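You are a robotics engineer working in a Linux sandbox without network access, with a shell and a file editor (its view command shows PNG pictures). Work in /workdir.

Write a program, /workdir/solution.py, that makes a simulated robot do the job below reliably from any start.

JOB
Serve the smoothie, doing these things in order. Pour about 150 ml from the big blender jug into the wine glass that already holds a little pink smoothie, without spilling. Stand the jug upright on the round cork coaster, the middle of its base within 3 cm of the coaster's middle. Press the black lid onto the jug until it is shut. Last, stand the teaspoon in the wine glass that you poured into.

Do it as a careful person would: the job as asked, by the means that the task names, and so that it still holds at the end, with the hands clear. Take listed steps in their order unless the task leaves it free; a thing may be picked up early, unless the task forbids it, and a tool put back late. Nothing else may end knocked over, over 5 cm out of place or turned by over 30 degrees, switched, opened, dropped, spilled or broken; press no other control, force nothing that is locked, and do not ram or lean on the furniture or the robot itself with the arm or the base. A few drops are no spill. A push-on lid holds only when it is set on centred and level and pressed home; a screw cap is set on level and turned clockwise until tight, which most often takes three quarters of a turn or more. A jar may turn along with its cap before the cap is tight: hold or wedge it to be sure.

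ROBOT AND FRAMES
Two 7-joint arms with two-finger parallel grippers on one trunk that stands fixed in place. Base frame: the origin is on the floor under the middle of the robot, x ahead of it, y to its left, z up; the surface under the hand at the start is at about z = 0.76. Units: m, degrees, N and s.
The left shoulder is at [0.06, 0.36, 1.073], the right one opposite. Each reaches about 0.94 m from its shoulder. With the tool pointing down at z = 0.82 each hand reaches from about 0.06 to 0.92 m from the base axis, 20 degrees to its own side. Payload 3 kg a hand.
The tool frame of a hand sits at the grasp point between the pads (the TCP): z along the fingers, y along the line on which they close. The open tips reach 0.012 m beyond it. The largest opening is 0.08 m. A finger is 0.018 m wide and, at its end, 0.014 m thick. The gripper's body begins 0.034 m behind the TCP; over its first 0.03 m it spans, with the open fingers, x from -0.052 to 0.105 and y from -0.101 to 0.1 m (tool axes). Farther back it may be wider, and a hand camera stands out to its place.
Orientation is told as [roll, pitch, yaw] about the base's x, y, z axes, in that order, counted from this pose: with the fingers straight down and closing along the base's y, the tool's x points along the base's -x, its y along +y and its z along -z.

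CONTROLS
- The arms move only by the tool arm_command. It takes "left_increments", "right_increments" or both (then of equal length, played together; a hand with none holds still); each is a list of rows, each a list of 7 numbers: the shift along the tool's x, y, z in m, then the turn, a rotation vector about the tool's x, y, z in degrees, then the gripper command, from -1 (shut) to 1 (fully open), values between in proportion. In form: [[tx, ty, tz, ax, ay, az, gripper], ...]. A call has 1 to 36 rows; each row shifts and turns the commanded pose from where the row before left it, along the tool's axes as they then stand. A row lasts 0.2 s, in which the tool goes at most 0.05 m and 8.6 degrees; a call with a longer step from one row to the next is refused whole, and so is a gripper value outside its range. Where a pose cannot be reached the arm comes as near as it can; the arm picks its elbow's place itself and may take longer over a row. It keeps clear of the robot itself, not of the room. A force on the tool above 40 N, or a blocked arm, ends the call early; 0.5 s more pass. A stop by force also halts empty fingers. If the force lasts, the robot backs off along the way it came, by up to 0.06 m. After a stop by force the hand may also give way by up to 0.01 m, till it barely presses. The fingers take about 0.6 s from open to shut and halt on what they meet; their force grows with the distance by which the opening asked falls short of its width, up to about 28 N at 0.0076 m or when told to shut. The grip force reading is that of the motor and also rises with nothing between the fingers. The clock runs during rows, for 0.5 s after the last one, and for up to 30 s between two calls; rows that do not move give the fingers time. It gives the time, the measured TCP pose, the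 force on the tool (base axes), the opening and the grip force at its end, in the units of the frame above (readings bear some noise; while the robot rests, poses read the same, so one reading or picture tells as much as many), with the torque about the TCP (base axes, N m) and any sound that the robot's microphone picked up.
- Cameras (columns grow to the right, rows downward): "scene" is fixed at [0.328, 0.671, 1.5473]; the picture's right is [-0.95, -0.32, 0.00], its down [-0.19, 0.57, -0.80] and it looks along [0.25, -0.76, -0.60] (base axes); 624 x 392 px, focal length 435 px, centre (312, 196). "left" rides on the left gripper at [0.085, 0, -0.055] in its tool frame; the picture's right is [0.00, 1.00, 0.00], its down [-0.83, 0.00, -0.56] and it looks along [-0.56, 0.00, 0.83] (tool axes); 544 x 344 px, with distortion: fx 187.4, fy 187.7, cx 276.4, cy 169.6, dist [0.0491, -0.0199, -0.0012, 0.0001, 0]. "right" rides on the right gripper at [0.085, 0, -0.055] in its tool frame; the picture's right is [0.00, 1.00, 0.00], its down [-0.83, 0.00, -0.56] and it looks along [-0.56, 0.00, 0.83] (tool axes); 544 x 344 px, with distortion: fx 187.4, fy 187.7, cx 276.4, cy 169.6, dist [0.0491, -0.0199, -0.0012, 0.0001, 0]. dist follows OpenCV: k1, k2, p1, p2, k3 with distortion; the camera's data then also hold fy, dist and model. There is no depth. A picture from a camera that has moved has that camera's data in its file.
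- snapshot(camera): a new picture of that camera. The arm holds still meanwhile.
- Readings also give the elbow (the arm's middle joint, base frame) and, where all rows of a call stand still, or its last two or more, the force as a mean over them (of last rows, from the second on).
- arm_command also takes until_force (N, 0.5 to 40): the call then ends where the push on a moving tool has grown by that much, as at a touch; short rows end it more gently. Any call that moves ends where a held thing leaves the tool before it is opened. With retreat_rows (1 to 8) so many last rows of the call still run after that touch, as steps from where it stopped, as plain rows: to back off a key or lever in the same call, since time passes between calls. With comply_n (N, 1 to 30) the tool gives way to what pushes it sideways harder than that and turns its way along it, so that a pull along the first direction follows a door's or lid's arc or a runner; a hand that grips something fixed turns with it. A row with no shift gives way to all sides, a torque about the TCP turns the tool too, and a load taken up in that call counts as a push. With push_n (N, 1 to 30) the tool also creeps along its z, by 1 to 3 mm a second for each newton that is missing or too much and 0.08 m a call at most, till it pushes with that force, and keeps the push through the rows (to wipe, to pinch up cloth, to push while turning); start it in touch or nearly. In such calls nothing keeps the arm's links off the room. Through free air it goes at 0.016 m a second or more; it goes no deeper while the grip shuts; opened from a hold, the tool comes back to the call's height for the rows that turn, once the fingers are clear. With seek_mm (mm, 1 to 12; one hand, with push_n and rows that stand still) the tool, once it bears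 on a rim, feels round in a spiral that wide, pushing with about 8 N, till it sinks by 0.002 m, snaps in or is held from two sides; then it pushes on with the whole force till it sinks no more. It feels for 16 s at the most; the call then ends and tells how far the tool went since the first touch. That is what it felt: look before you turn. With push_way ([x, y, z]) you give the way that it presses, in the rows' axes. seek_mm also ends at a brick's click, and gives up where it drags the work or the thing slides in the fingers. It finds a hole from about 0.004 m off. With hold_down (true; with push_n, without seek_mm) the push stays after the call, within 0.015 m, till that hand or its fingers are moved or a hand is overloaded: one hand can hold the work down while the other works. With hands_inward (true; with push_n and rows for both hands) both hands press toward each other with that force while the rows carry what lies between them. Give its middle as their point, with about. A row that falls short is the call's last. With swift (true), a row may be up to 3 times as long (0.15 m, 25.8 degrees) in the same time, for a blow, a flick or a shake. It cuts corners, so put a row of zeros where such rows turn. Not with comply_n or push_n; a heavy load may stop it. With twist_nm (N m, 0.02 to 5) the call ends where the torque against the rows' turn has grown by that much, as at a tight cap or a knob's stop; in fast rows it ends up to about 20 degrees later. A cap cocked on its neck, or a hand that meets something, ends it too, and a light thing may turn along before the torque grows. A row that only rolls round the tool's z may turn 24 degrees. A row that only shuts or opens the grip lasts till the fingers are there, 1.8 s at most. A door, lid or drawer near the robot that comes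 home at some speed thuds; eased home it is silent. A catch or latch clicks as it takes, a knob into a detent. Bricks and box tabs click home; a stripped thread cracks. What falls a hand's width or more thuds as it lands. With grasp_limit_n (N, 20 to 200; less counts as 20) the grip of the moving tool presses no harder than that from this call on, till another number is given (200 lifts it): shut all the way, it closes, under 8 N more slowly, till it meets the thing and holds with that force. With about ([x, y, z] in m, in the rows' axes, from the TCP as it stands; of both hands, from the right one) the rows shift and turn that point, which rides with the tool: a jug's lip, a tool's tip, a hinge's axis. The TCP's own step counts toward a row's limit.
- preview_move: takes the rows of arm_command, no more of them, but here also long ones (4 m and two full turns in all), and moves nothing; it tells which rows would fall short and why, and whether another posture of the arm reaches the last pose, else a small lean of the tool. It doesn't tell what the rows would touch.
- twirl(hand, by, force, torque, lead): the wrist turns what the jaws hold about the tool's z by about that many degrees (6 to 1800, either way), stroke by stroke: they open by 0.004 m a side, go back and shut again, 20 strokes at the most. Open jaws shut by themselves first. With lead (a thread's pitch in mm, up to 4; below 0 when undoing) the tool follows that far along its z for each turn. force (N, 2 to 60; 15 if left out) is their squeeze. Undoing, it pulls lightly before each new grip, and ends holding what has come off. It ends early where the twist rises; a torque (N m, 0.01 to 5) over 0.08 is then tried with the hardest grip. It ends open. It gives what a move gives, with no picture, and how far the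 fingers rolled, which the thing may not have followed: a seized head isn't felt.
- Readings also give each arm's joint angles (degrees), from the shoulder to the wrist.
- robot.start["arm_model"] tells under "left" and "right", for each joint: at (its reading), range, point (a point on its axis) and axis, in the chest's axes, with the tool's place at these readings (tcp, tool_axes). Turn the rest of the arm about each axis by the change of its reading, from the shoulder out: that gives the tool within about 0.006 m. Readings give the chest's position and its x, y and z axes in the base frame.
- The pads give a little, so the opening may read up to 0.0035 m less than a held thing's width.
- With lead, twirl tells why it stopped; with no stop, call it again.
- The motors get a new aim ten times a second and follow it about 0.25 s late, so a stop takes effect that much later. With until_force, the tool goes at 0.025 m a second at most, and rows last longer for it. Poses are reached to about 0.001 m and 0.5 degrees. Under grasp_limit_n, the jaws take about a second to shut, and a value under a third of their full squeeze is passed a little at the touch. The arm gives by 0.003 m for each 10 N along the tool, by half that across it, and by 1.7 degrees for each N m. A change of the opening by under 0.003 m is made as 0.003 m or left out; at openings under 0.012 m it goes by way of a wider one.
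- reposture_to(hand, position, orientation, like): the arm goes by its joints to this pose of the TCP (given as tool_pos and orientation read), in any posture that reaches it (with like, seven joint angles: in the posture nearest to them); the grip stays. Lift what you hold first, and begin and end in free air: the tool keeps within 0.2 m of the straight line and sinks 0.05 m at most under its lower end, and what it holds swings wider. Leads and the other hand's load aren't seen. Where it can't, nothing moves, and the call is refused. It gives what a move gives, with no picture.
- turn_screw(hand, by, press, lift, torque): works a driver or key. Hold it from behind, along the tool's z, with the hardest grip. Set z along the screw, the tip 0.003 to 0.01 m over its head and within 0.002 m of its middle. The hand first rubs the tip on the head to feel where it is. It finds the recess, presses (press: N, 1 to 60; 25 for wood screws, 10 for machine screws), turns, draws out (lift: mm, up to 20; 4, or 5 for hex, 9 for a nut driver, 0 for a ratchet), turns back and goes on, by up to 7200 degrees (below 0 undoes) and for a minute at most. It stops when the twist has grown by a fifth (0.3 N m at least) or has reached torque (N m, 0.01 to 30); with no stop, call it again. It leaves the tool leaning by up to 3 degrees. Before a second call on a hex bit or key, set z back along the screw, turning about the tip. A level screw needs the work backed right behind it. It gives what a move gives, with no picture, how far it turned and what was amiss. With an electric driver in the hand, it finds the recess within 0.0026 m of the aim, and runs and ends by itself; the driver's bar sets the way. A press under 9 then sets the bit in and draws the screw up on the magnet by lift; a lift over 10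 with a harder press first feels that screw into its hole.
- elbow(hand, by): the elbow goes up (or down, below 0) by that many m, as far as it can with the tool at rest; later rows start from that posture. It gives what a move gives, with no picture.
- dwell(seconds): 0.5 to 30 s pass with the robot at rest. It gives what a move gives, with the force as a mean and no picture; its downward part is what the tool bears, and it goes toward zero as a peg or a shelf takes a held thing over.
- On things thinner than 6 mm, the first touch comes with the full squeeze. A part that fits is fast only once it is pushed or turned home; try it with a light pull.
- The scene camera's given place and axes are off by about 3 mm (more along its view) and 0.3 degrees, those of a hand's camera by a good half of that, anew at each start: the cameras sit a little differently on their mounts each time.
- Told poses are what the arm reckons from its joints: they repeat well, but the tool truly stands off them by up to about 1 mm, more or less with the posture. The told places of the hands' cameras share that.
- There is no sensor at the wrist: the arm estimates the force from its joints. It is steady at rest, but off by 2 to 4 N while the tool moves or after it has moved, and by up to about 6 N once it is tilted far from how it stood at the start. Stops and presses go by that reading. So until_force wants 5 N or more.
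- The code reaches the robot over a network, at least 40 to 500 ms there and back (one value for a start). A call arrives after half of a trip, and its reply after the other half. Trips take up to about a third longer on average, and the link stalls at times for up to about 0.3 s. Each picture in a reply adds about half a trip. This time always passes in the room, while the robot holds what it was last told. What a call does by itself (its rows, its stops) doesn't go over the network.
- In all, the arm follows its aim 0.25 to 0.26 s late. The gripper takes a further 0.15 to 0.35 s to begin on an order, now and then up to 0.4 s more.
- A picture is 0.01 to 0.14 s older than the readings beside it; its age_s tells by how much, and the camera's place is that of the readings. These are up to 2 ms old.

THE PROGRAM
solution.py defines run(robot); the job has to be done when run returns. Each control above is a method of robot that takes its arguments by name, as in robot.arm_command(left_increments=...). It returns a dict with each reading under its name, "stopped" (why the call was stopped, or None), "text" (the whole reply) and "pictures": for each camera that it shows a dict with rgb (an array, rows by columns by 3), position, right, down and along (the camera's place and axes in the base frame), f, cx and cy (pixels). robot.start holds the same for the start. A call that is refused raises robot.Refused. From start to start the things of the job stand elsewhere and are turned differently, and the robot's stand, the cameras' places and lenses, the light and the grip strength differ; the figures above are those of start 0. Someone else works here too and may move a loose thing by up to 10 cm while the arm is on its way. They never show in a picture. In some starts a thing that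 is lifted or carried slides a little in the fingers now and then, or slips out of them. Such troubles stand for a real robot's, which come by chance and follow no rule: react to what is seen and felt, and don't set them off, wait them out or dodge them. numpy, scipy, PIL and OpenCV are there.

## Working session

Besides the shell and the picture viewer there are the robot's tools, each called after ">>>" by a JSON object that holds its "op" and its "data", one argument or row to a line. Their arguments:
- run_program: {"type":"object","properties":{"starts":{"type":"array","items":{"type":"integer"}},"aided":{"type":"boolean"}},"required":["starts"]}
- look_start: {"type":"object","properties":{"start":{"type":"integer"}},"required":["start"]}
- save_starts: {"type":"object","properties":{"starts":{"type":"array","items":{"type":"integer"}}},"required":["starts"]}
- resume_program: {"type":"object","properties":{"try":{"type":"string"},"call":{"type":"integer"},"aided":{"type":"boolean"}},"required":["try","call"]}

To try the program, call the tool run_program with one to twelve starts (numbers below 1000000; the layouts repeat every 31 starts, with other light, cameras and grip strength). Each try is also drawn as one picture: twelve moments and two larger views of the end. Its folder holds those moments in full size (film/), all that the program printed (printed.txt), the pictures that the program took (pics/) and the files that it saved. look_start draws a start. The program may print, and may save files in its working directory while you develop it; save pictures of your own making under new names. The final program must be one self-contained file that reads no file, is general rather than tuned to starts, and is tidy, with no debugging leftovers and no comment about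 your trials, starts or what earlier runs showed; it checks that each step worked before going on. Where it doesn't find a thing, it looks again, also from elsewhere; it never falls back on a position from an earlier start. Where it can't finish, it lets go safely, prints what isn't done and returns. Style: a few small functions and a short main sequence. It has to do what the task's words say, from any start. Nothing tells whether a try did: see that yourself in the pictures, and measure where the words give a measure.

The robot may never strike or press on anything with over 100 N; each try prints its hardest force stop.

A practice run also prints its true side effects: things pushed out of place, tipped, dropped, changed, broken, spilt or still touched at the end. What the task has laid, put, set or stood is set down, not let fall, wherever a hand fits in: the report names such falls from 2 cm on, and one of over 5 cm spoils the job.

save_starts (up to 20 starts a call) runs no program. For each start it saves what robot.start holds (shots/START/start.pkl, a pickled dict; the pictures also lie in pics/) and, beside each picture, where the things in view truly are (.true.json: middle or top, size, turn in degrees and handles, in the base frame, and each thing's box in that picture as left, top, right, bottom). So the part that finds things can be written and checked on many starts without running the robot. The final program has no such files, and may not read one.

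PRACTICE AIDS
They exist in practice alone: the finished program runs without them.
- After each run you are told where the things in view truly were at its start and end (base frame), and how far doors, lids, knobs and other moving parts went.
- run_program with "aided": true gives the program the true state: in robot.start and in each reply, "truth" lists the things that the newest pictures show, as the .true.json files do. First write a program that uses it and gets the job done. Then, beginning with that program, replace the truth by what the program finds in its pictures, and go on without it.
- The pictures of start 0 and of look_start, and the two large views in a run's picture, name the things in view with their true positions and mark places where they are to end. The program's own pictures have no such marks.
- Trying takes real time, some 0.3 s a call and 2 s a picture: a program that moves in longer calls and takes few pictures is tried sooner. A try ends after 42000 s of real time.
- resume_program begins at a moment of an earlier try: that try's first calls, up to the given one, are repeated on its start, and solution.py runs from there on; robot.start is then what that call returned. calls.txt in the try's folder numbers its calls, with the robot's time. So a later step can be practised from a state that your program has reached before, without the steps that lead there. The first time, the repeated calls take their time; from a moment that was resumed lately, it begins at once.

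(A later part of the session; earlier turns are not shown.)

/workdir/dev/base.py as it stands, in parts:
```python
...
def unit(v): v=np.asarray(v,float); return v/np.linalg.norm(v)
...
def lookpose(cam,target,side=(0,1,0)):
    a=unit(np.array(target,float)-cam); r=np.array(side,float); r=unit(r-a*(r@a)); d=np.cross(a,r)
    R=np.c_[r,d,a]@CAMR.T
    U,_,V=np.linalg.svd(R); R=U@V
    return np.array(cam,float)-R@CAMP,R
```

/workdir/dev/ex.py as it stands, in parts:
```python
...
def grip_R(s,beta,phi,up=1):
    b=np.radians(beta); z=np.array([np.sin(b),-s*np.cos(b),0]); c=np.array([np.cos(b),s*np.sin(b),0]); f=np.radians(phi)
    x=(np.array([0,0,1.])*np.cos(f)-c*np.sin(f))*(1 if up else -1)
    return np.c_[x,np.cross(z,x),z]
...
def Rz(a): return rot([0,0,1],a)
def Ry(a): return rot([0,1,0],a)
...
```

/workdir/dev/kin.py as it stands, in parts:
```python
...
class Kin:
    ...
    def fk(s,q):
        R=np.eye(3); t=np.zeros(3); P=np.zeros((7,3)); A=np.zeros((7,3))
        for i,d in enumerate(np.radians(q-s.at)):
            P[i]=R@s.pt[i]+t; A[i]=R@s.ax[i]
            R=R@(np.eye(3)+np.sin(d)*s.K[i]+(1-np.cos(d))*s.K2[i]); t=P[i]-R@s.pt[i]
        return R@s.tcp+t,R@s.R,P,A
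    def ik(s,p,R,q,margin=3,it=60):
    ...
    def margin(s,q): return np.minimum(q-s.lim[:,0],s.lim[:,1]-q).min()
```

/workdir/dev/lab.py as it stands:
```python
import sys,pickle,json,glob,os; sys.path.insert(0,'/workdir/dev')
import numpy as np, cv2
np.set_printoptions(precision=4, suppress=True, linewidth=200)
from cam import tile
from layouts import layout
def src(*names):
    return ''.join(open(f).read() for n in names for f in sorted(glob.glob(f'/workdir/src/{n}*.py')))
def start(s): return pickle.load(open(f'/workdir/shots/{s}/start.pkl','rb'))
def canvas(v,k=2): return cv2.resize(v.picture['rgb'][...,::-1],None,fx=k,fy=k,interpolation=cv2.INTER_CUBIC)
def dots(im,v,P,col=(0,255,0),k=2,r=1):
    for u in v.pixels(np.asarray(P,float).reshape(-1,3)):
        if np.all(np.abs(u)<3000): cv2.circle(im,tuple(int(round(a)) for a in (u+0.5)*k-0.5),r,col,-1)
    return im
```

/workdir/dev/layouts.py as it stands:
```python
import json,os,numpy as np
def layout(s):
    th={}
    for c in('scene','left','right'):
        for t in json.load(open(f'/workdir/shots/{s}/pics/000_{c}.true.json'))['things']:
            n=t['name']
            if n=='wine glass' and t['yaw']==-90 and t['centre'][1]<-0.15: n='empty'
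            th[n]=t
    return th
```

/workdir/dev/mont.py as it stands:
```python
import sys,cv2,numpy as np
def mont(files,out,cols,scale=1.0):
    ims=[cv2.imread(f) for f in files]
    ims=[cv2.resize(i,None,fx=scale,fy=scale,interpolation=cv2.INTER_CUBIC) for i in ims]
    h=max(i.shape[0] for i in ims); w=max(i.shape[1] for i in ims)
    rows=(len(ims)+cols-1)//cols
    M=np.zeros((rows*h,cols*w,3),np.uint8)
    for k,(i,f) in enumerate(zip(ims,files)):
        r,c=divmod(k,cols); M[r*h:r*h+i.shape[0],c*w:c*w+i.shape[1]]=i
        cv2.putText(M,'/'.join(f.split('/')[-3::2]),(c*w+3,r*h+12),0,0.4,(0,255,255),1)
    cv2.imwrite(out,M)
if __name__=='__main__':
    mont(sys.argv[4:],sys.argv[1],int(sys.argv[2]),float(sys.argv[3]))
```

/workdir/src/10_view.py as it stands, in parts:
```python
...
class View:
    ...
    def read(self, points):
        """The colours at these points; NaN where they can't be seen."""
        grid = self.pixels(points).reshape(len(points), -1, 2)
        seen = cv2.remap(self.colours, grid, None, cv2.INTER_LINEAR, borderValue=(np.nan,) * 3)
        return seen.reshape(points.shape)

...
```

View /workdir/v/a.png

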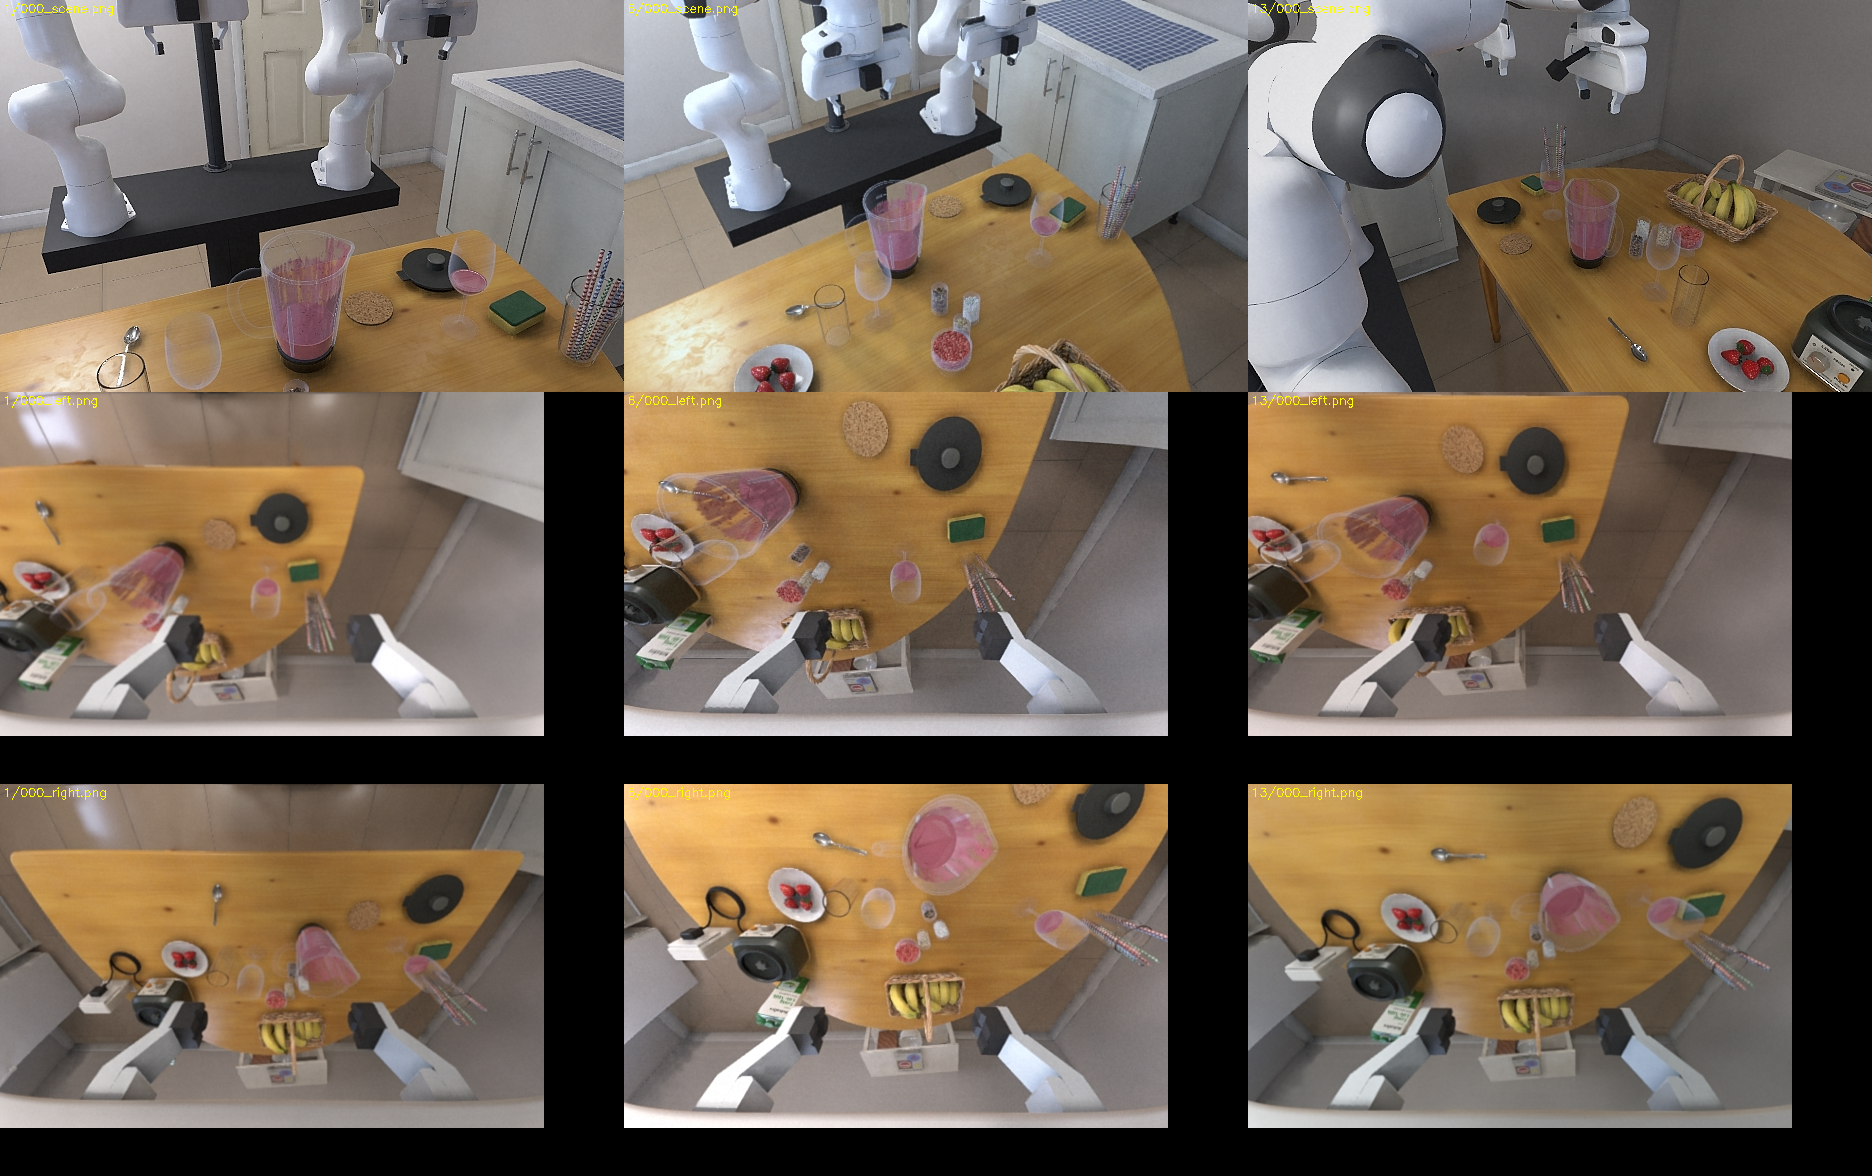

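```bash
cd /workdir; cat dev/plan0.py | head -40; cat > dev/p1.py <<'E'
from lab import *
exec(open('/workdir/dev/base.py').read()); exec(open('/workdir/dev/ex.py').read())
from kin import Kin
st=start(0); KL=Kin(st,'left'); KR=Kin(st,'right'); print(KL.lim)
SL=np.array([0.06,0.36,1.073])
Rg=grip_R(-1,16,40); pg=np.array([-0.119,0,0.145])
like=np.array([74,20,-17,120,-94,76,10.])
for b in (-30,-50):
  for d in (0.35,0.4,0.5,0.6,0.7,0.8,0.88):
    A=np.r_[SL[:2]+d*np.array([np.cos(np.radians(b)),np.sin(np.radians(b))]),0.76]
    for rel in (-45,-30,-15,0,15,30):
        yaw=b+rel; R=Rz(yaw)@Rg; p=A+Rz(yaw)@pg-R[:,2]*0.03
        l=like.copy(); l[0]+=-(b+31)
        q=KL.ik(p,R,l)
        if q is None: print(b,d,rel,'--'); continue
        P=KL.fk(q)[2]
        print(b,d,rel,q.round(0),'margin %.0f'%KL.margin(q),'wrist',P[5].round(2),'elbow',P[3].round(2))
E
cd dev; python3 p1.py
```

```text
import sys; sys.path.insert(0,'dev')
from base import *; from kin import *; from layouts import *
st=pickle.load(open('shots/25/start.pkl','rb'))
def grip_R(s,beta,phi,up,dip=0):
    b=np.radians(beta); z=np.array([np.sin(b),-s*np.cos(b),0]); c=np.array([np.cos(b),s*np.sin(b),0]); f=np.radians(phi); d=np.radians(dip)
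    u=np.array([0,0,1.]); z,u=z*np.cos(d)-u*np.sin(d),u*np.cos(d)+z*np.sin(d)
    x=(u*np.cos(f)-c*np.sin(f))*(1 if up else -1)
    return np.c_[x,np.cross(z,x),z]
def improve(k,p,R,q):
    # climb the self-motion toward the widest margin
    for sgn in (1,-1):
        for i in range(40):
            x,X,P,A=k.fk(q); J=np.r_[np.cross(A,x-P).T,A.T]; n=np.linalg.svd(J)[2][-1]
            n=n*np.sign(n[2]+1e-9)*sgn
            q2=k.ik(p,R,q+5*n,margin=0,it=8)
            if q2 is None or k.margin(q2)<=k.margin(q): break
            q=q2
    return q
def best(k,p,R,seeds):
    out=[]
    for q0 in seeds:
        q=k.ik(p,R,q0,margin=1,it=30)
        if q is not None:
            q=improve(k,p,R,q); out.append((k.margin(q),q))
    return max(out,key=lambda o:o[0]) if out else (-1,None)
[[-164.  164.]
 [ -99.   99.]
 [-164.  164.]
 [   6.  174.]
 [-164.  164.]
 [ -33.  179.]
 [-209.  119.]]
-30 0.35 -45 --
-30 0.35 -30 --
-30 0.35 -15 --
-30 0.35 0 [ 89.  12.  -4. 161. -51.  94.  34.] margin 13 wrist [0.08 0.09 0.99] elbow [0.07 0.21 1.36]
-30 0.35 15 [ 87.  18.  -5. 149. -40.  99.  30.] margin 25 wrist [0.11 0.02 0.99] elbow [0.08 0.18 1.35]
-30 0.35 30 [ 83.  25.  -7. 136. -31. 105.  28.] margin 38 wrist [ 0.16 -0.04  0.99] elbow [0.1  0.16 1.33]
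-30 0.4 -45 --
-30 0.4 -30 --
-30 0.4 -15 [ 86.   9.  -9. 168. -74.  89.  37.] margin 6 wrist [0.11 0.13 0.99] elbow [0.08 0.23 1.37]
-30 0.4 0 [ 85.  15.  -7. 156. -58.  93.  31.] margin 18 wrist [0.12 0.06 0.99] elbow [0.08 0.2  1.36]
-30 0.4 15 [ 84.  21.  -8. 143. -45.  99.  27.] margin 31 wrist [ 0.15 -0.    0.99] elbow [0.09 0.17 1.34]
-30 0.4 30 [ 81.  28.  -9. 130. -35. 106.  24.] margin 44 wrist [ 0.2  -0.06  0.99] elbow [0.11 0.14 1.31]
-30 0.5 -45 [  82.   10.  -40.  171. -139.   85.   44.] margin 3 wrist [0.23 0.22 0.99] elbow [0.13 0.25 1.37]
-30 0.5 -30 [  75.   11.  -20.  166. -110.   85.   37.] margin 8 wrist [0.2  0.16 0.99] elbow [0.12 0.24 1.37]
-30 0.5 -15 [ 78.  15. -15. 157. -86.  87.  31.] margin 17 wrist [0.19 0.09 0.99] elbow [0.11 0.21 1.36]
-30 0.5 0 [ 79.  21. -12. 144. -68.  92.  25.] margin 30 wrist [0.2  0.02 0.99] elbow [0.11 0.18 1.34]
-30 0.5 15 [ 78.  28. -11. 130. -53.  99.  19.] margin 44 wrist [ 0.23 -0.05  0.99] elbow [0.12 0.15 1.31]
-30 0.5 30 [ 76.  37. -12. 114. -41. 108.  16.] margin 60 wrist [ 0.27 -0.11  0.99] elbow [0.14 0.12 1.28]
-30 0.6 -45 [  66.   17.  -29.  155. -142.   77.   40.] margin 19 wrist [0.31 0.18 0.99] elbow [0.16 0.23 1.35]
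-30 0.6 -30 [  70.   19.  -23.  151. -116.   78.   33.] margin 23 wrist [0.29 0.12 0.99] elbow [0.15 0.21 1.35]
-30 0.6 -15 [ 73.  23. -18. 142. -92.  82.  25.] margin 32 wrist [0.28 0.05 0.99] elbow [0.14 0.18 1.33]
-30 0.6 0 [ 74.  29. -15. 130. -73.  89.  17.] margin 44 wrist [ 0.28 -0.02  0.99] elbow [0.14 0.15 1.31]
-30 0.6 15 [ 74.  37. -14. 114. -58.  99.  11.] margin 60 wrist [ 0.31 -0.09  0.98] elbow [0.15 0.12 1.28]
-30 0.6 30 [ 72.  48. -14.  95. -46. 110.   6.] margin 51 wrist [ 0.35 -0.15  0.98] elbow [0.17 0.09 1.23]
-30 0.7 -45 [  62.   27.  -29.  137. -142.   67.   39.] margin 22 wrist [0.4  0.13 0.99] elbow [0.19 0.19 1.32]
-30 0.7 -30 [  66.   28.  -24.  134. -117.   70.   28.] margin 40 wrist [0.37 0.07 0.99] elbow [0.18 0.18 1.32]
-30 0.7 -15 [ 69.  32. -20. 126. -95.  77.  18.] margin 48 wrist [0.36 0.01 0.99] elbow [0.17 0.15 1.3 ]
-30 0.7 0 [ 70.  39. -17. 113. -76.  86.   9.] margin 60 wrist [ 0.36 -0.06  0.98] elbow [0.17 0.13 1.27]
-30 0.7 15 [ 69.  49. -16.  95. -61.  98.   1.] margin 50 wrist [ 0.38 -0.13  0.97] elbow [0.18 0.1  1.22]
-30 0.7 30 [ 68.  63. -17.  68. -50. 114.  -7.] margin 36 wrist [ 0.42 -0.2   0.97] elbow [0.2  0.08 1.14]
-30 0.8 -45 [  58.   38.  -28.  116. -140.   57.   35.] margin 24 wrist [0.49 0.09 0.99] elbow [0.23 0.17 1.28]
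-30 0.8 -30 [  62.   39.  -25.  114. -115.   62.   22.] margin 49 wrist [0.46 0.03 0.99] elbow [0.21 0.15 1.27]
-30 0.8 -15 [ 64.  43. -21. 107. -94.  71.  10.] margin 56 wrist [ 0.44 -0.03  0.98] elbow [0.21 0.13 1.25]
-30 0.8 0 [ 65.  51. -18.  92. -76.  84.  -1.] margin 48 wrist [ 0.44 -0.1   0.97] elbow [0.21 0.1  1.21]
-30 0.8 15 [ 64.  65. -18.  66. -62.  99. -11.] margin 34 wrist [ 0.46 -0.18  0.96] elbow [0.22 0.08 1.14]
-30 0.8 30 --
-30 0.88 -45 [  53.   48.  -27.   98. -136.   49.   31.] margin 28 wrist [0.55 0.05 0.99] elbow [0.26 0.15 1.23]
-30 0.88 -30 [  57.   49.  -25.   96. -111.   56.   15.] margin 50 wrist [0.52 0.   0.98] elbow [0.24 0.14 1.23]
-30 0.88 -15 [ 59.  53. -21.  88. -91.  68.   1.] margin 46 wrist [ 0.5  -0.06  0.97] elbow [0.24 0.12 1.2 ]
-30 0.88 0 [ 60.  64. -19.  68. -74.  83. -11.] margin 35 wrist [ 0.5  -0.14  0.96] elbow [0.24 0.1  1.14]
-30 0.88 15 --
-30 0.88 30 --
-50 0.35 -45 --
-50 0.35 -30 --
-50 0.35 -15 --
-50 0.35 0 [109.  12.  -4. 161. -51.  94.  34.] margin 13 wrist [-0.01  0.09  0.99] elbow [0.02 0.22 1.36]
-50 0.35 15 [107.  18.  -5. 149. -40.  99.  30.] margin 25 wrist [-0.01  0.02  0.99] elbow [0.02 0.19 1.35]
-50 0.35 30 [103.  25.  -7. 136. -31. 105.  28.] margin 38 wrist [ 0.02 -0.05  0.99] elbow [0.02 0.16 1.33]
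-50 0.4 -45 --
-50 0.4 -30 --
-50 0.4 -15 [106.   9.  -9. 168. -74.  89.  37.] margin 6 wrist [0.03 0.13 0.99] elbow [0.04 0.23 1.37]
-50 0.4 0 [105.  15.  -7. 156. -58.  93.  31.] margin 18 wrist [0.02 0.06 0.99] elbow [0.03 0.2  1.36]
-50 0.4 15 [104.  21.  -8. 143. -45.  99.  27.] margin 31 wrist [ 0.02 -0.01  0.99] elbow [0.03 0.17 1.34]
-50 0.4 30 [101.  28.  -9. 130. -35. 106.  24.] margin 44 wrist [ 0.05 -0.08  0.99] elbow [0.03 0.14 1.31]
-50 0.5 -45 [ 102.   10.  -40.  171. -139.   85.   44.] margin 3 wrist [0.17 0.17 0.99] elbow [0.09 0.23 1.37]
-50 0.5 -30 [  95.   11.  -20.  166. -110.   85.   37.] margin 8 wrist [0.13 0.12 0.99] elbow [0.08 0.22 1.37]
-50 0.5 -15 [ 98.  15. -15. 157. -86.  87.  31.] margin 17 wrist [0.09 0.06 0.99] elbow [0.06 0.2  1.36]
-50 0.5 0 [ 99.  21. -12. 144. -68.  92.  25.] margin 30 wrist [ 0.08 -0.01  0.99] elbow [0.05 0.17 1.34]
-50 0.5 15 [ 98.  28. -11. 130. -53.  99.  19.] margin 44 wrist [ 0.08 -0.08  0.99] elbow [0.04 0.14 1.31]
-50 0.5 30 [ 96.  37. -12. 114. -41. 108.  16.] margin 60 wrist [ 0.1  -0.15  0.99] elbow [0.05 0.11 1.28]
-50 0.6 -45 [  86.   17.  -29.  155. -142.   77.   40.] margin 19 wrist [0.23 0.1  0.99] elbow [0.11 0.2  1.35]
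-50 0.6 -30 [  90.   19.  -23.  151. -116.   78.   33.] margin 23 wrist [0.19 0.05 0.99] elbow [0.09 0.19 1.35]
-50 0.6 -15 [ 93.  23. -18. 142. -92.  82.  25.] margin 32 wrist [ 0.16 -0.01  0.99] elbow [0.07 0.16 1.33]
-50 0.6 0 [ 94.  29. -15. 130. -73.  89.  17.] margin 44 wrist [ 0.14 -0.07  0.99] elbow [0.07 0.14 1.31]
-50 0.6 15 [ 94.  37. -14. 114. -58.  99.  11.] margin 60 wrist [ 0.14 -0.15  0.98] elbow [0.06 0.1  1.28]
-50 0.6 30 [ 92.  48. -14.  95. -46. 110.   6.] margin 51 wrist [ 0.15 -0.22  0.98] elbow [0.07 0.07 1.23]
-50 0.7 -45 [  82.   27.  -29.  137. -142.   67.   39.] margin 22 wrist [0.3  0.03 0.99] elbow [0.13 0.16 1.32]
-50 0.7 -30 [  86.   28.  -24.  134. -117.   70.   28.] margin 40 wrist [ 0.26 -0.02  0.99] elbow [0.11 0.15 1.32]
-50 0.7 -15 [ 89.  32. -20. 126. -95.  77.  18.] margin 48 wrist [ 0.22 -0.07  0.99] elbow [0.09 0.13 1.3 ]
-50 0.7 0 [ 90.  39. -17. 113. -76.  86.   9.] margin 60 wrist [ 0.2  -0.14  0.98] elbow [0.09 0.1  1.27]
-50 0.7 15 [ 89.  49. -16.  95. -61.  98.   1.] margin 50 wrist [ 0.19 -0.21  0.97] elbow [0.09 0.07 1.22]
-50 0.7 30 [ 88.  63. -17.  68. -50. 114.  -7.] margin 36 wrist [ 0.21 -0.29  0.97] elbow [0.1  0.04 1.14]
-50 0.8 -45 [  78.   38.  -28.  116. -140.   57.   35.] margin 24 wrist [ 0.37 -0.04  0.99] elbow [0.15 0.12 1.28]
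-50 0.8 -30 [  82.   39.  -25.  114. -115.   62.   22.] margin 49 wrist [ 0.32 -0.08  0.99] elbow [0.13 0.11 1.27]
-50 0.8 -15 [ 84.  43. -21. 107. -94.  71.  10.] margin 56 wrist [ 0.28 -0.14  0.98] elbow [0.12 0.09 1.25]
-50 0.8 0 [ 85.  51. -18.  92. -76.  84.  -1.] margin 48 wrist [ 0.26 -0.21  0.97] elbow [0.11 0.07 1.21]
-50 0.8 15 [ 84.  65. -18.  66. -62.  99. -11.] margin 34 wrist [ 0.25 -0.28  0.96] elbow [0.12 0.04 1.14]
-50 0.8 30 --
-50 0.88 -45 [  73.   48.  -27.   98. -136.   49.   31.] margin 28 wrist [ 0.42 -0.1   0.99] elbow [0.18 0.1  1.23]
-50 0.88 -30 [  77.   49.  -25.   96. -111.   56.   15.] margin 50 wrist [ 0.37 -0.13  0.98] elbow [0.16 0.09 1.23]
-50 0.88 -15 [ 79.  53. -21.  88. -91.  68.   1.] margin 46 wrist [ 0.33 -0.19  0.97] elbow [0.15 0.07 1.2 ]
-50 0.88 0 [ 80.  64. -19.  68. -74.  83. -11.] margin 35 wrist [ 0.3  -0.26  0.96] elbow [0.14 0.05 1.14]
-50 0.88 15 --
-50 0.88 30 --
```

```bash
cd /workdir; cat > dev/p2.py <<'E'
from lab import *
exec(open('/workdir/dev/base.py').read()); exec(open('/workdir/dev/ex.py').read())
from kin import Kin
st=start(0); KL=Kin(st,'left'); KR=Kin(st,'right')
SL=np.array([0.06,0.36,1.073]); SR=SL*[1,-1,1]
z=unit([0.40,0.91,0.11]); y=np.array([0.91,-0.41,0.08]); y=unit(y-z*(y@z)); Rp=np.c_[np.cross(y,z),y,z]; pp=np.array([-0.12,0.002,0.154])
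def hd(v): return np.degrees(np.arctan2(v[1],v[0]))
def spheres(K,q):
    p,R,P,A=K.fk(q); W=p-R[:,2]*0.207
    # wrist centre: closest point of axis 5 to axis 6
    t=np.linalg.lstsq(np.c_[A[4],-A[5]],P[5]-P[4],rcond=None)[0]; C=P[4]+t[0]*A[4]
    S=[(*(P[3]+(C-P[3])*a),0.07) for a in np.linspace(0,1,6)]+[(*W,0.055),(*(p-R[:,2]*0.14),0.05)]
    S+=[(*(p+R@[0,yy,-0.07]),0.035) for yy in(-0.07,0,0.07)]+[(*(p+R@[0.085,0,-0.06]),0.03),(*(p+R@[0,0.04,-0.01]),0.02),(*(p+R@[0,-0.04,-0.01]),0.02)]
    return np.array(S)
def gap(a,b): return (np.linalg.norm(a[:,None,:3]-b[None,:,:3],axis=2)-a[:,None,3]-b[None,:,3]).min()
def pour(G,h,t):
    Rj=Rz(h)@Ry(t); lip=G+[0,0,0.22]-0.012*Rz(h)[:,0]; A=lip-Rj@[0.069,0,0.225]; return A+Rj@pp,Rj@Rp
if __name__=='__main__':
  G=np.array([0.847,0.157,0.76]); q=KL.ik(*pour(G,-31,76),[50,30,-20,100,-90,70,-60]); print(q)
  for cam,tg in (((0.73,-0.03,1.0),[0,0,0.2]),((0.77,-0.12,1.05),[-0.05,0.03,0.2]),((0.82,-0.085,1.03),[-0.04,0.02,0.22])):
    r=KR.ik(*lookpose(np.array(cam),G+tg,(-1,0,0)),[10,40,0,80,60,60,0]); print(cam,r,gap(spheres(KL,q),spheres(KR,r)))
  for s in (2,12,1,21,15,27,4,10,7):
    G=np.array(layout(s)['wine glass']['centre'])-[0,0,0.1]; b=hd(G-SL); d=np.hypot(*(G-SL)[:2])
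    for rel in (-30,-20,-10):
        h=b+rel; qs=[KL.ik(*pour(G,h,t),[40-b,30,-20,100,-90,70,10-t]) for t in (55,85)]
        out=[]
        for bear in (-55,-70):
            cam=G+0.25*Rz(h+bear)[:,0]+[0,0,0.29]; tg=G-0.04*Rz(h)[:,0]+[0,0,0.22]; a=tg-cam
            r=KR.ik(*lookpose(cam,tg,np.cross([0,0,1],a)),[10,40,0,80,60,60,0])
            out.append((None if r is None else r.round(0),None if r is None or qs[1] is None else round(gap(spheres(KL,qs[1]),spheres(KR,r)),3)))
        print(s,'d %.2f'%d,rel,'h %.0f'%h,[None if q is None else q.round(0) for q in qs][1],qs[0] is not None,out)
E
cd dev; python3 p2.py | sed 's/array//g; s/np.float64//g'
```

```text
[  41.4078   15.5493  -20.8112  103.4093  -74.7752   58.668  -137.1704]
(0.73, -0.03, 1.0) [ 26.3145  39.6134   5.1953  82.0543  42.154   20.5381 -67.6002] 0.02899978233802175
(0.77, -0.12, 1.05) [ 14.6813  38.7268   6.3703  71.5675  37.985   57.3423 -84.3259] 0.11288635130501695
(0.82, -0.085, 1.03) [ 15.1373  65.2681   8.549   28.6966  36.7289  76.1011 -80.4688] 0.11082396143649763
2 d 0.95 -30 h -53 [  34.   48.  -14.   54.  -59.   50. -173.] True [(None, None), (([ 10.,  39.,   2.,  71.,  42.,  51., -76.]), (0.088))]
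2 d 0.95 -20 h -43 [  36.   56.  -14.   39.  -55.   65. -173.] True [(None, None), (([  6.,  50.,   3.,  52.,  39.,  65., -80.]), (0.085))]
2 d 0.95 -10 h -33 None True [(None, None), (None, None)]
12 d 0.66 -30 h -56 [  60.  -12.  -27.  131.  -88.   55. -145.] True [(([ 16.,   2.,   9., 125.,  56.,  38., -92.]), (0.119)), (([ 24.,  -3.,   9., 133.,  58.,  23., -78.]), (0.087))]
12 d 0.66 -20 h -46 [  62.   -8.  -24.  127.  -80.   67. -143.] True [(([ 12.,   7.,   9., 117.,  51.,  49., -98.]), (0.119)), (([ 18.,  -0.,   9., 128.,  57.,  34., -88.]), (0.075))]
12 d 0.66 -10 h -36 [  63.   -3.  -21.  122.  -72.   77. -141.] True [(([   8.,   14.,    9.,  108.,   46.,   59., -103.]), (0.111)), (([ 13.,   4.,   9., 122.,  53.,  45., -96.]), (0.066))]
1 d 0.68 -30 h -35 [  38.   -7.  -27.  126.  -87.   53. -146.] True [(([ 26.,  55.,  10.,  44.,  33.,  66., -76.]), (0.119)), (([ 30.,  39.,   9.,  74.,  36.,  44., -69.]), (0.088))]
1 d 0.68 -20 h -25 [  39.   -4.  -24.  123.  -79.   65. -144.] True [(None, None), (([ 27.,  47.,   9.,  58.,  34.,  58., -76.]), (0.088))]
1 d 0.68 -10 h -15 [  41.    1.  -21.  117.  -71.   76. -142.] True [(None, None), (None, None)]
21 d 0.87 -30 h -37 [  27.   27.  -21.   87.  -69.   44. -159.] True [(None, None), (None, None)]
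21 d 0.87 -20 h -27 [  29.   30.  -19.   81.  -65.   58. -158.] True [(None, None), (None, None)]
21 d 0.87 -10 h -17 [  30.   36.  -18.   72.  -60.   72. -157.] True [(None, None), (None, None)]
15 d 0.78 -30 h -59 [  56.   11.  -26.  108.  -79.   46. -151.] True [(([  9.,  10.,   5., 114.,  52.,  46., -94.]), (0.119)), (([ 16.,   3.,   4., 124.,  55.,  30., -83.]), (0.081))]
15 d 0.78 -20 h -49 [  58.   13.  -23.  104.  -72.   59. -149.] True [(([   5.,   16.,    5.,  104.,   48.,   56., -100.]), (0.119)), (([ 11.,   7.,   5., 118.,  53.,  41., -91.]), (0.071))]
15 d 0.78 -10 h -39 [  59.   18.  -20.   97.  -66.   71. -148.] True [(([   2.,   24.,    6.,   92.,   43.,   67., -104.]), (0.101)), (([  6.,  13.,   5., 109.,  49.,  52., -98.]), (0.064))]
27 d 0.73 -30 h -62 [  63.    1.  -27.  118.  -83.   49. -147.] True [(([ 11.,  -3.,   4., 131.,  57.,  40., -95.]), (0.119)), (([ 20.,  -8.,   4., 139.,  59.,  24., -81.]), (0.083))]
27 d 0.73 -20 h -52 [  65.    4.  -24.  114.  -76.   62. -146.] True [(([   6.,    2.,    5.,  123.,   52.,   51., -102.]), (0.118)), (([ 14.,  -5.,   4., 134.,  57.,  36., -91.]), (0.071))]
27 d 0.73 -10 h -42 [  66.    9.  -21.  108.  -69.   73. -145.] True [(([   3.,    9.,    5.,  113.,   48.,   61., -107.]), (0.103)), (([  8.,  -1.,   4., 127.,  54.,  47., -99.]), (0.063))]
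4 d 0.62 -30 h -41 [  46.  -19.  -26.  138.  -90.   59. -145.] True [(([ 23.,  25.,  12.,  93.,  43.,  46., -85.]), (0.119)), (([ 28.,  18.,  12., 106.,  45.,  31., -73.]), (0.088))]
4 d 0.62 -20 h -31 [  48.  -15.  -23.  134.  -81.   70. -142.] True [(([ 20.,  33.,  12.,  81.,  39.,  59., -90.]), (0.119)), (([ 24.,  23.,  12.,  98.,  43.,  42., -82.]), (0.082))]
4 d 0.62 -10 h -21 [  50.  -10.  -20.  128.  -73.   80. -139.] True [(([ 20.,  44.,  12.,  61.,  34.,  73., -93.]), (0.117)), (([ 21.,  29.,  12.,  87.,  40.,  53., -88.]), (0.075))]
10 d 0.81 -30 h -57 [  52.   16.  -24.  101.  -75.   45. -153.] True [(([  8.,  17.,   5., 104.,  49.,  49., -93.]), (0.119)), (([ 15.,  10.,   4., 116.,  52.,  33., -82.]), (0.082))]
10 d 0.81 -20 h -47 [  54.   19.  -22.   97.  -70.   58. -152.] True [(([  4.,  24.,   6.,  93.,  45.,  60., -98.]), (0.119)), (([ 10.,  14.,   5., 108.,  50.,  44., -90.]), (0.072))]
10 d 0.81 -10 h -37 [  55.   24.  -20.   90.  -64.   71. -151.] True [(([   2.,   33.,    6.,   78.,   40.,   72., -101.]), (0.101)), (([  6.,  21.,   5.,  98.,  46.,  55., -96.]), (0.066))]
7 d 0.77 -30 h -38 [  36.    9.  -26.  109.  -79.   46. -150.] True [(None, None), (([ 26.,  48.,   6.,  59.,  35.,  51., -68.]), (0.088))]
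7 d 0.77 -20 h -28 [  37.   12.  -23.  106.  -73.   59. -149.] True [(None, None), (None, None)]
7 d 0.77 -10 h -18 [  39.   17.  -21.   99.  -66.   71. -148.] True [(None, None), (None, None)]
```

```bash
cd /workdir; ls runs/017_start25 runs/017_start25/pics; cat runs/017_start25/pics/*.json | head -c 900; echo; cat runs/017_start25/printed.txt | cut -c1-260; df -h . | tail -1; python3 -c "import scipy,cv2,numpy;print(scipy.__version__,cv2.__version__,numpy.__version__)"
```

```text
runs/017_start25:
calls.txt
film
film.png
pics
printed.txt
solution.py

runs/017_start25/pics:
284_right.json
284_right.png
291_left.json
291_left.png
292_scene.json
292_scene.png
295_left.json
295_left.png
298_left.json
298_left.png
299_right.json
299_right.png
305_left.json
305_left.png
306_right.json
306_right.png
308_right.json
308_right.png
309_left.json
309_left.png
311_right.json
311_right.png
313_right.json
313_right.png
316_right.json
316_right.png
317_left.json
317_left.png
{"position": [0.4318, -0.2083, 0.9297], "right": [0.4046, 0.9145, -0.004], "down": [0.7584, -0.3331, 0.5603], "along": [0.5111, -0.2297, -0.8283], "f": 187.4, "cx": 276.4, "cy": 169.6, "fy": 187.7, "dist": [0.0491, -0.0199, -0.0012, 0.0001, 0], "model": "radial", "age_s": 0.043}{"position": [0.4643, -0.0929, 1.371], "right": [-0.7642, 0.6451, -0.0034], "down": [0.5875, 0.6981, 0.4093], "along": [0.2664, 0.3107, -0.9124], "f": 187.4, "cx": 276.4, "cy": 169.6, "fy": 187.7, "dist": [0.0491, -0.0199, -0.0012, 0.0001, 0], "model": "radial", "age_s": 0.031}{"position": [0.865, 0.5369, 1.6629], "right": [-0.8435, 0.5371, 0.0], "down": [0.3897, 0.612, -0.6882], "along": [-0.3697, -0.5805, -0.7255], "f": 441.3, "cx": 312.0, "cy": 196.0, "age_s": 0.042}{"position": [0.4595, -0.0973, 1.3311], "right": [-0.7644, 0.6447,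 -0.0046], "down": [0.587, 0.6989, 0.4086], "along": [0.2666, 0.3096, -0.9128], "
right err [-0.0002  0.0002  0.0005] 0.32 F [0.1, -0.1, -0.4] M [0.0, -0.05, -0.01] q [4.8, 19.9, 8.3, 142.9, -9.5, 17.7, 46.0] w 0.0357 0.1 t 243.4
right err [-0.0001  0.0006 -0.0005] 0.3 F [0.6, -0.5, -0.5] M [-0.08, 0.13, 0.22] q [5.9, 23.5, 6.9, 142.0, -10.9, 15.2, 46.7] w 0.0357 0.1 t 244.7
jaw 0.0046 35.7 F [0.5, -0.3, -0.3] M [-0.08, 0.14, 0.21]
right err [ 0.0001 -0.0005 -0.0001] 0.3 F [0.3, -0.6, -1.0] M [-0.03, 0.04, 0.13] q [2.5, 6.9, 11.8, 144.3, -3.1, 29.1, 40.7] w 0.0046 36.0 t 247.8
   spoon [0.514, -0.245, 0.868] 0 [0.86, 0.875] in right [-0.0051 -0.0005  0.0054] [-0.9988 -0.0027  0.049 ]
right err [-0.0001 -0.0014  0.0009] 0.46 F [1.2, 1.0, -0.6] M [-0.1, 0.05, -0.11] q [5.9, -20.6, 12.9, 128.0, 5.2, 72.0, -3.5] w 0.0046 36.3 t 250.3
right err [ 0.0005  0.0007 -0.0002] 0.36 F [-0.4, -0.2, -1.1] M [0.18, 0.28, 0.06] q [4.8, -25.8, 26.2, 144.0, 146.7, 39.7, -141.5] w 0.0046 36.0 t 254.1
jaw 0.0399 0.0 F [0.6, -0.4, 1.1] M [-0.05, -0.07, -0.05]
left err [-0.0005  0.0008  0.001 ] 0.28 F [1.1, 0.7, 0.7] M [-0.25, 0.08, 0.03] q [11.0, 3.9, 18.8, 73.4, 9.1, 104.8, 82.0] w 0.0399 0.0 t 257.6
left err [ 0.0005 -0.0005  0.0002] 0.26 F [0.6, 0.2, 3.2] M [0.02, -0.07, -0.03] q [18.7, 12.9, 23.2, 69.1, 5.0, 98.6, 92.0] w 0.0399 0.0 t 259.1
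   spoon [0.504, -0.045, 1.205] 90 [1.135, 1.274] in right [-0.0057  0.0004  0.0058] [-1. -0.  0.]
left err [-0.001   0.0001 -0.0004] 0.33 F [0.4, 0.5, 1.6] M [-0.18, -0.02, 0.11] q [18.2, 9.4, 23.0, 79.7, 6.3, 91.2, 90.9] w 0.0399 0.0 t 260.9
jaw 0.0095 36.0 F [1.1, -0.2, 1.5] M [-0.16, -0.03, 0.1]
   spoon [0.504, -0.045, 1.204] 90 [1.135, 1.274] in left [-0.006  -0.      0.0585] [ 0.1736 -0.0052 -0.9848]
jaw 0.0476 0.0 F [0.8, -0.1, -0.9] M [0.36, 0.37, 0.18]
right err [-0.0002  0.0002 -0.0001] 0.28 F [0.1, 0.2, -1.4] M [0.38, 0.46, 0.14] q [8.2, -41.2, 19.3, 157.2, 138.6, 41.9, -132.5] w 0.0476 0.1 t 265.9
   spoon [0.505, -0.045, 1.204] 90 [1.135, 1.274] in left [-0.0059 -0.0004  0.0585] [ 0.1359  0.027  -0.9904]
right err [-0.1454 -0.0358  0.0562] 23.4 F [0.1, 0.3, -0.5] M [0.22, 0.3, -0.06] q [-92.8, -83.1, 75.1, 117.3, 136.9, 101.7, -91.6] w 0.0476 0.1 t 270.9
left err [-0.0009  0.      0.0007] 0.49 F [0.5, 0.4, 1.7] M [-0.3, -0.06, -0.03] q [6.9, 9.1, 21.3, 81.1, -3.5, 90.8, -1.9] w 0.0095 35.6 t 273.7
left err [ 0.0002  0.0007 -0.0008] 0.2 F [0.3, 1.3, 1.5] M [-0.12, 0.06, 0.04] q [3.0, 9.1, 25.4, 81.7, -3.8, 90.1, -82.1] w 0.0095 35.8 t 276.5
left err [-0.0002  0.0003  0.0014] 0.4 F [0.9, 0.1, 1.1] M [-0.1, 0.22, -0.23] q [-5.2, 36.8, 28.9, 70.6, -21.2, 56.9, -169.4] w 0.0095 35.6 t 279.4
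   spoon [0.838, 0.16, 1.05] 82 [0.979, 1.12] in left [-0.0076 -0.0003  0.0585] [ 0.1384 -0.003  -0.9904]
   spoon [0.837, 0.16, 1.049] 82 [0.979, 1.12] in left [-0.0088 -0.0001  0.0591] [ 0.195  -0.0146 -0.9807]
left err [ 0.0002 -0.0004 -0.001 ] 0.39 F [1.1, 0.6, 2.5] M [-0.06, 0.08, -0.05] q [-5.6, 41.9, 26.8, 79.5, -24.3, 43.7, -166.9] w 0.0095 35.6 t 282.9
   spoon [0.837, 0.159, 0.933] 82 [0.863, 1.003] in left [-0.0084 -0.0002  0.0577] [ 0.1819 -0.0064 -0.9833]
STOP stopped in row 6 (left hand): the force on the tool changed by as much as was asked; the commanded pose now lies on the row's line, as far along as the tool got
left err [ 0.0007 -0.0003  0.0153] 0.39 F [2.0, 0.9, 3.4] M [-0.12, 0.26, 0.06] q [-5.4, 42.6, 26.6, 79.7, -24.6, 42.9, -166.7] w 0.0095 36.1 t 285.2
   spoon [0.838, 0.159, 0.925] 82 [0.855, 0.995] in left [-0.0076 -0.0002  0.0572] [ 0.1819 -0.0064 -0.9833]
jaw 0.0483 0.0 F [2.1, 0.8, 2.9] M [-0.12, 0.29, 0.06]
   spoon [0.831, 0.161, 0.923] 76 [0.854, 0.993] in left [-0.0152 -0.0005  0.0567] [ 0.0853  0.0182 -0.9962]
left err [-0.0007  0.0003 -0.0006] 0.48 F [0.9, 0.0, 2.3] M [0.03, 0.14, -0.13] q [-8.8, 32.8, 29.6, 84.8, -21.6, 47.3, -167.8] w 0.0483 0.1 t 288.3
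   spoon [0.831, 0.161, 0.923] 76 [0.854, 0.993] in left [-0.0143  0.0007  0.1364] [ 0.0853  0.01   -0.9963]
[{'name': 'wine glass', 'centre': [0.847, 0.157, 0.86], 'size': [0.077, 0.077, 0.2], 'yaw': 45.0, 'tilt': 0, 'foot_top_z': [0.76, 0.959]}, {'name': 'wine glass', 'centre': [0.775, -0.245, 0.86], 'size': [0.077, 0.077, 0.2], 'yaw': -90.0, 'tilt': 0, 'foot_top_z
/dev/vda        252G  1.7G   80G   2% /
1.16.1 4.12.0 2.3.5
```

```bash
cd /workdir; cat runs/011_start25/printed.txt | cut -c1-250; ls runs/011_start25/pics; python3 dev/mont.py v/a.png 3 1 $(ls runs/011_start25/pics/*.png | tail -9)
```

```text
right err [-0.0005 -0.0003  0.0006] 0.44 F [1.1, -1.0, -0.2] M [0.22, 0.22, -0.07] q [9.8, 63.3, 23.5, 34.8, 23.2, 71.8, -78.9] w 0.0479 0.1 t 80.0
jug [-32.0467  63.9456  -7.1027] lip-G [-0.0126  0.004   0.0231] inhand [-0.1674  0.0967  0.0287] [79.1466 56.3653 94.1256]
left err [0.0004 0.0001 0.0004] 0.17 F [0.8, -2.1, -15.2] M [0.16, 0.45, 0.24] q [45.9, 12.8, -24.1, 109.9, -75.6, 59.4, -121.4] w 0.0189 36.6 t 81.4
th 66 [1.4, -2.5, -15.1] [0.17, 0.25, 0.24] 
jug [-33.0256  65.816   -8.2034] lip-G [-0.0099  0.0048  0.0203] inhand [-0.1664  0.0974  0.0288] [79.0491 56.3061 93.9634]
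left err [ 0.0003 -0.0001  0.0002] 0.12 F [1.5, -1.7, -16.5] M [0.4, 0.18, 0.26] q [45.7, 13.4, -23.8, 108.3, -74.0, 60.1, -124.7] w 0.0189 35.9 t 85.6
th 68 [2.0, -2.1, -16.5] [0.33, 0.1, 0.24] 
jug [-32.9543  67.6466  -7.596 ] lip-G [-0.0109  0.0041  0.0208] inhand [-0.1662  0.0968  0.0306] [79.7478 56.6205 93.815 ]
left err [-0.0005 -0.0005 -0.0002] 0.25 F [2.0, -2.2, -15.8] M [0.19, 0.2, 0.19] q [45.3, 14.3, -23.6, 106.5, -72.3, 60.7, -128.0] w 0.0189 35.9 t 89.7
th 70 [2.1, -2.3, -15.2] [0.13, 0.21, 0.24] 
jug [-33.0428  69.9419  -8.0283] lip-G [-0.0115  0.0056  0.0192] inhand [-0.1672  0.096   0.03  ] [79.4999 56.5127 94.3624]
left err [0.0003 0.0003 0.0001] 0.26 F [2.0, -2.4, -14.7] M [0.02, 0.15, 0.32] q [45.0, 15.3, -23.3, 104.4, -70.6, 61.4, -131.0] w 0.0189 35.9 t 93.8
th 72 [2.3, -2.8, -14.6] [0.06, 0.16, 0.34] 
jug [-34.08    70.9348  -9.7934] lip-G [-0.0088  0.0055  0.0216] inhand [-0.1667  0.0983  0.029 ] [79.3586 55.6261 93.9696]
left err [-0.0002 -0.0001 -0.0001] 0.45 F [0.8, -1.3, -15.1] M [-0.14, 0.27, 0.16] q [44.5, 16.4, -22.8, 102.0, -68.2, 62.3, -136.0] w 0.0189 36.5 t 98.0
th 74 [1.5, -1.2, -14.7] [-0.09, 0.04, 0.03] 
jug [-36.0114  73.7197 -11.4533] lip-G [-0.0109  0.004   0.0208] inhand [-0.1652  0.098   0.0298] [79.746 55.531 93.791]
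left err [ 0.0004 -0.0003  0.0001] 0.19 F [0.8, -1.8, -15.4] M [0.1, -0.13, 0.15] q [44.1, 17.7, -22.5, 99.8, -66.6, 63.3, -139.2] w 0.0189 35.7 t 102.1
th 76 [0.7, -1.9, -14.3] [0.1, -0.1, 0.16] 
jug [-38.0347  75.7677 -12.5586] lip-G [-0.0121  0.003   0.02  ] inhand [-0.1657  0.0968  0.0312] [80.1668 56.7024 93.43  ]
left err [-0.0011  0.0001  0.0003] 0.21 F [0.9, -2.2, -16.1] M [0.1, -0.2, 0.11] q [43.6, 18.8, -22.3, 97.7, -65.2, 64.0, -142.2] w 0.0189 35.9 t 106.4
th 78 [0.6, -1.9, -15.8] [0.08, -0.22, 0.04] 
jug [-39.9779  77.5971 -15.0083] lip-G [-0.0108  0.0059  0.0196] inhand [-0.1655  0.0974  0.0307] [79.7782 56.2671 93.7949]
left err [ 0.0015  0.0005 -0.0001] 0.08 F [1.8, -0.8, -14.0] M [-0.1, -0.19, 0.22] q [43.1, 20.3, -21.9, 95.0, -63.5, 65.1, -145.6] w 0.0189 35.8 t 110.5
th 80 [2.1, -1.3, -14.2] [-0.07, -0.21, 0.22] 
jug [-44.2769  78.8764 -18.7099] lip-G [-0.0103  0.0033  0.0213] inhand [-0.1658  0.098   0.0313] [80.2402 56.8959 92.7946]
left err [-0.0005  0.0001  0.0008] 0.27 F [1.0, -1.5, -14.4] M [-0.09, -0.26, 0.18] q [42.4, 21.8, -21.5, 92.2, -61.5, 66.3, -149.7] w 0.0189 35.8 t 114.6
th 82 [0.9, -1.7, -14.1] [-0.13, -0.25, 0.2] 
[{'name': 'wine glass', 'centre': [0.847, 0.157, 0.86], 'size': [0.077, 0.077, 0.2], 'yaw': 45.0, 'tilt': 0, 'foot_top_z': [0.76, 0.959]}, {'name': 'wine glass', 'centre': [0.775, -0.245, 0.86], 'size': [0.077, 0.077, 0.2], 'yaw': -90.0, 'tilt': 0, '
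080_right.json
080_right.png
083_right.json
083_right.png
085_right.json
085_right.png
087_right.json
087_right.png
090_right.json
090_right.png
092_right.json
092_right.png
094_right.json
094_right.png
097_right.json
097_right.png
099_right.json
099_right.png
101_right.json
101_right.png
104_right.json
104_right.png
106_right.json
106_right.png
108_right.json
108_right.png
111_right.json
111_right.png
113_right.json
113_right.png
115_right.json
115_right.png
118_right.json
118_right.png
120_right.json
120_right.png
122_right.json
122_right.png
123_left.json
123_left.png
124_scene.json
124_scene.png
```

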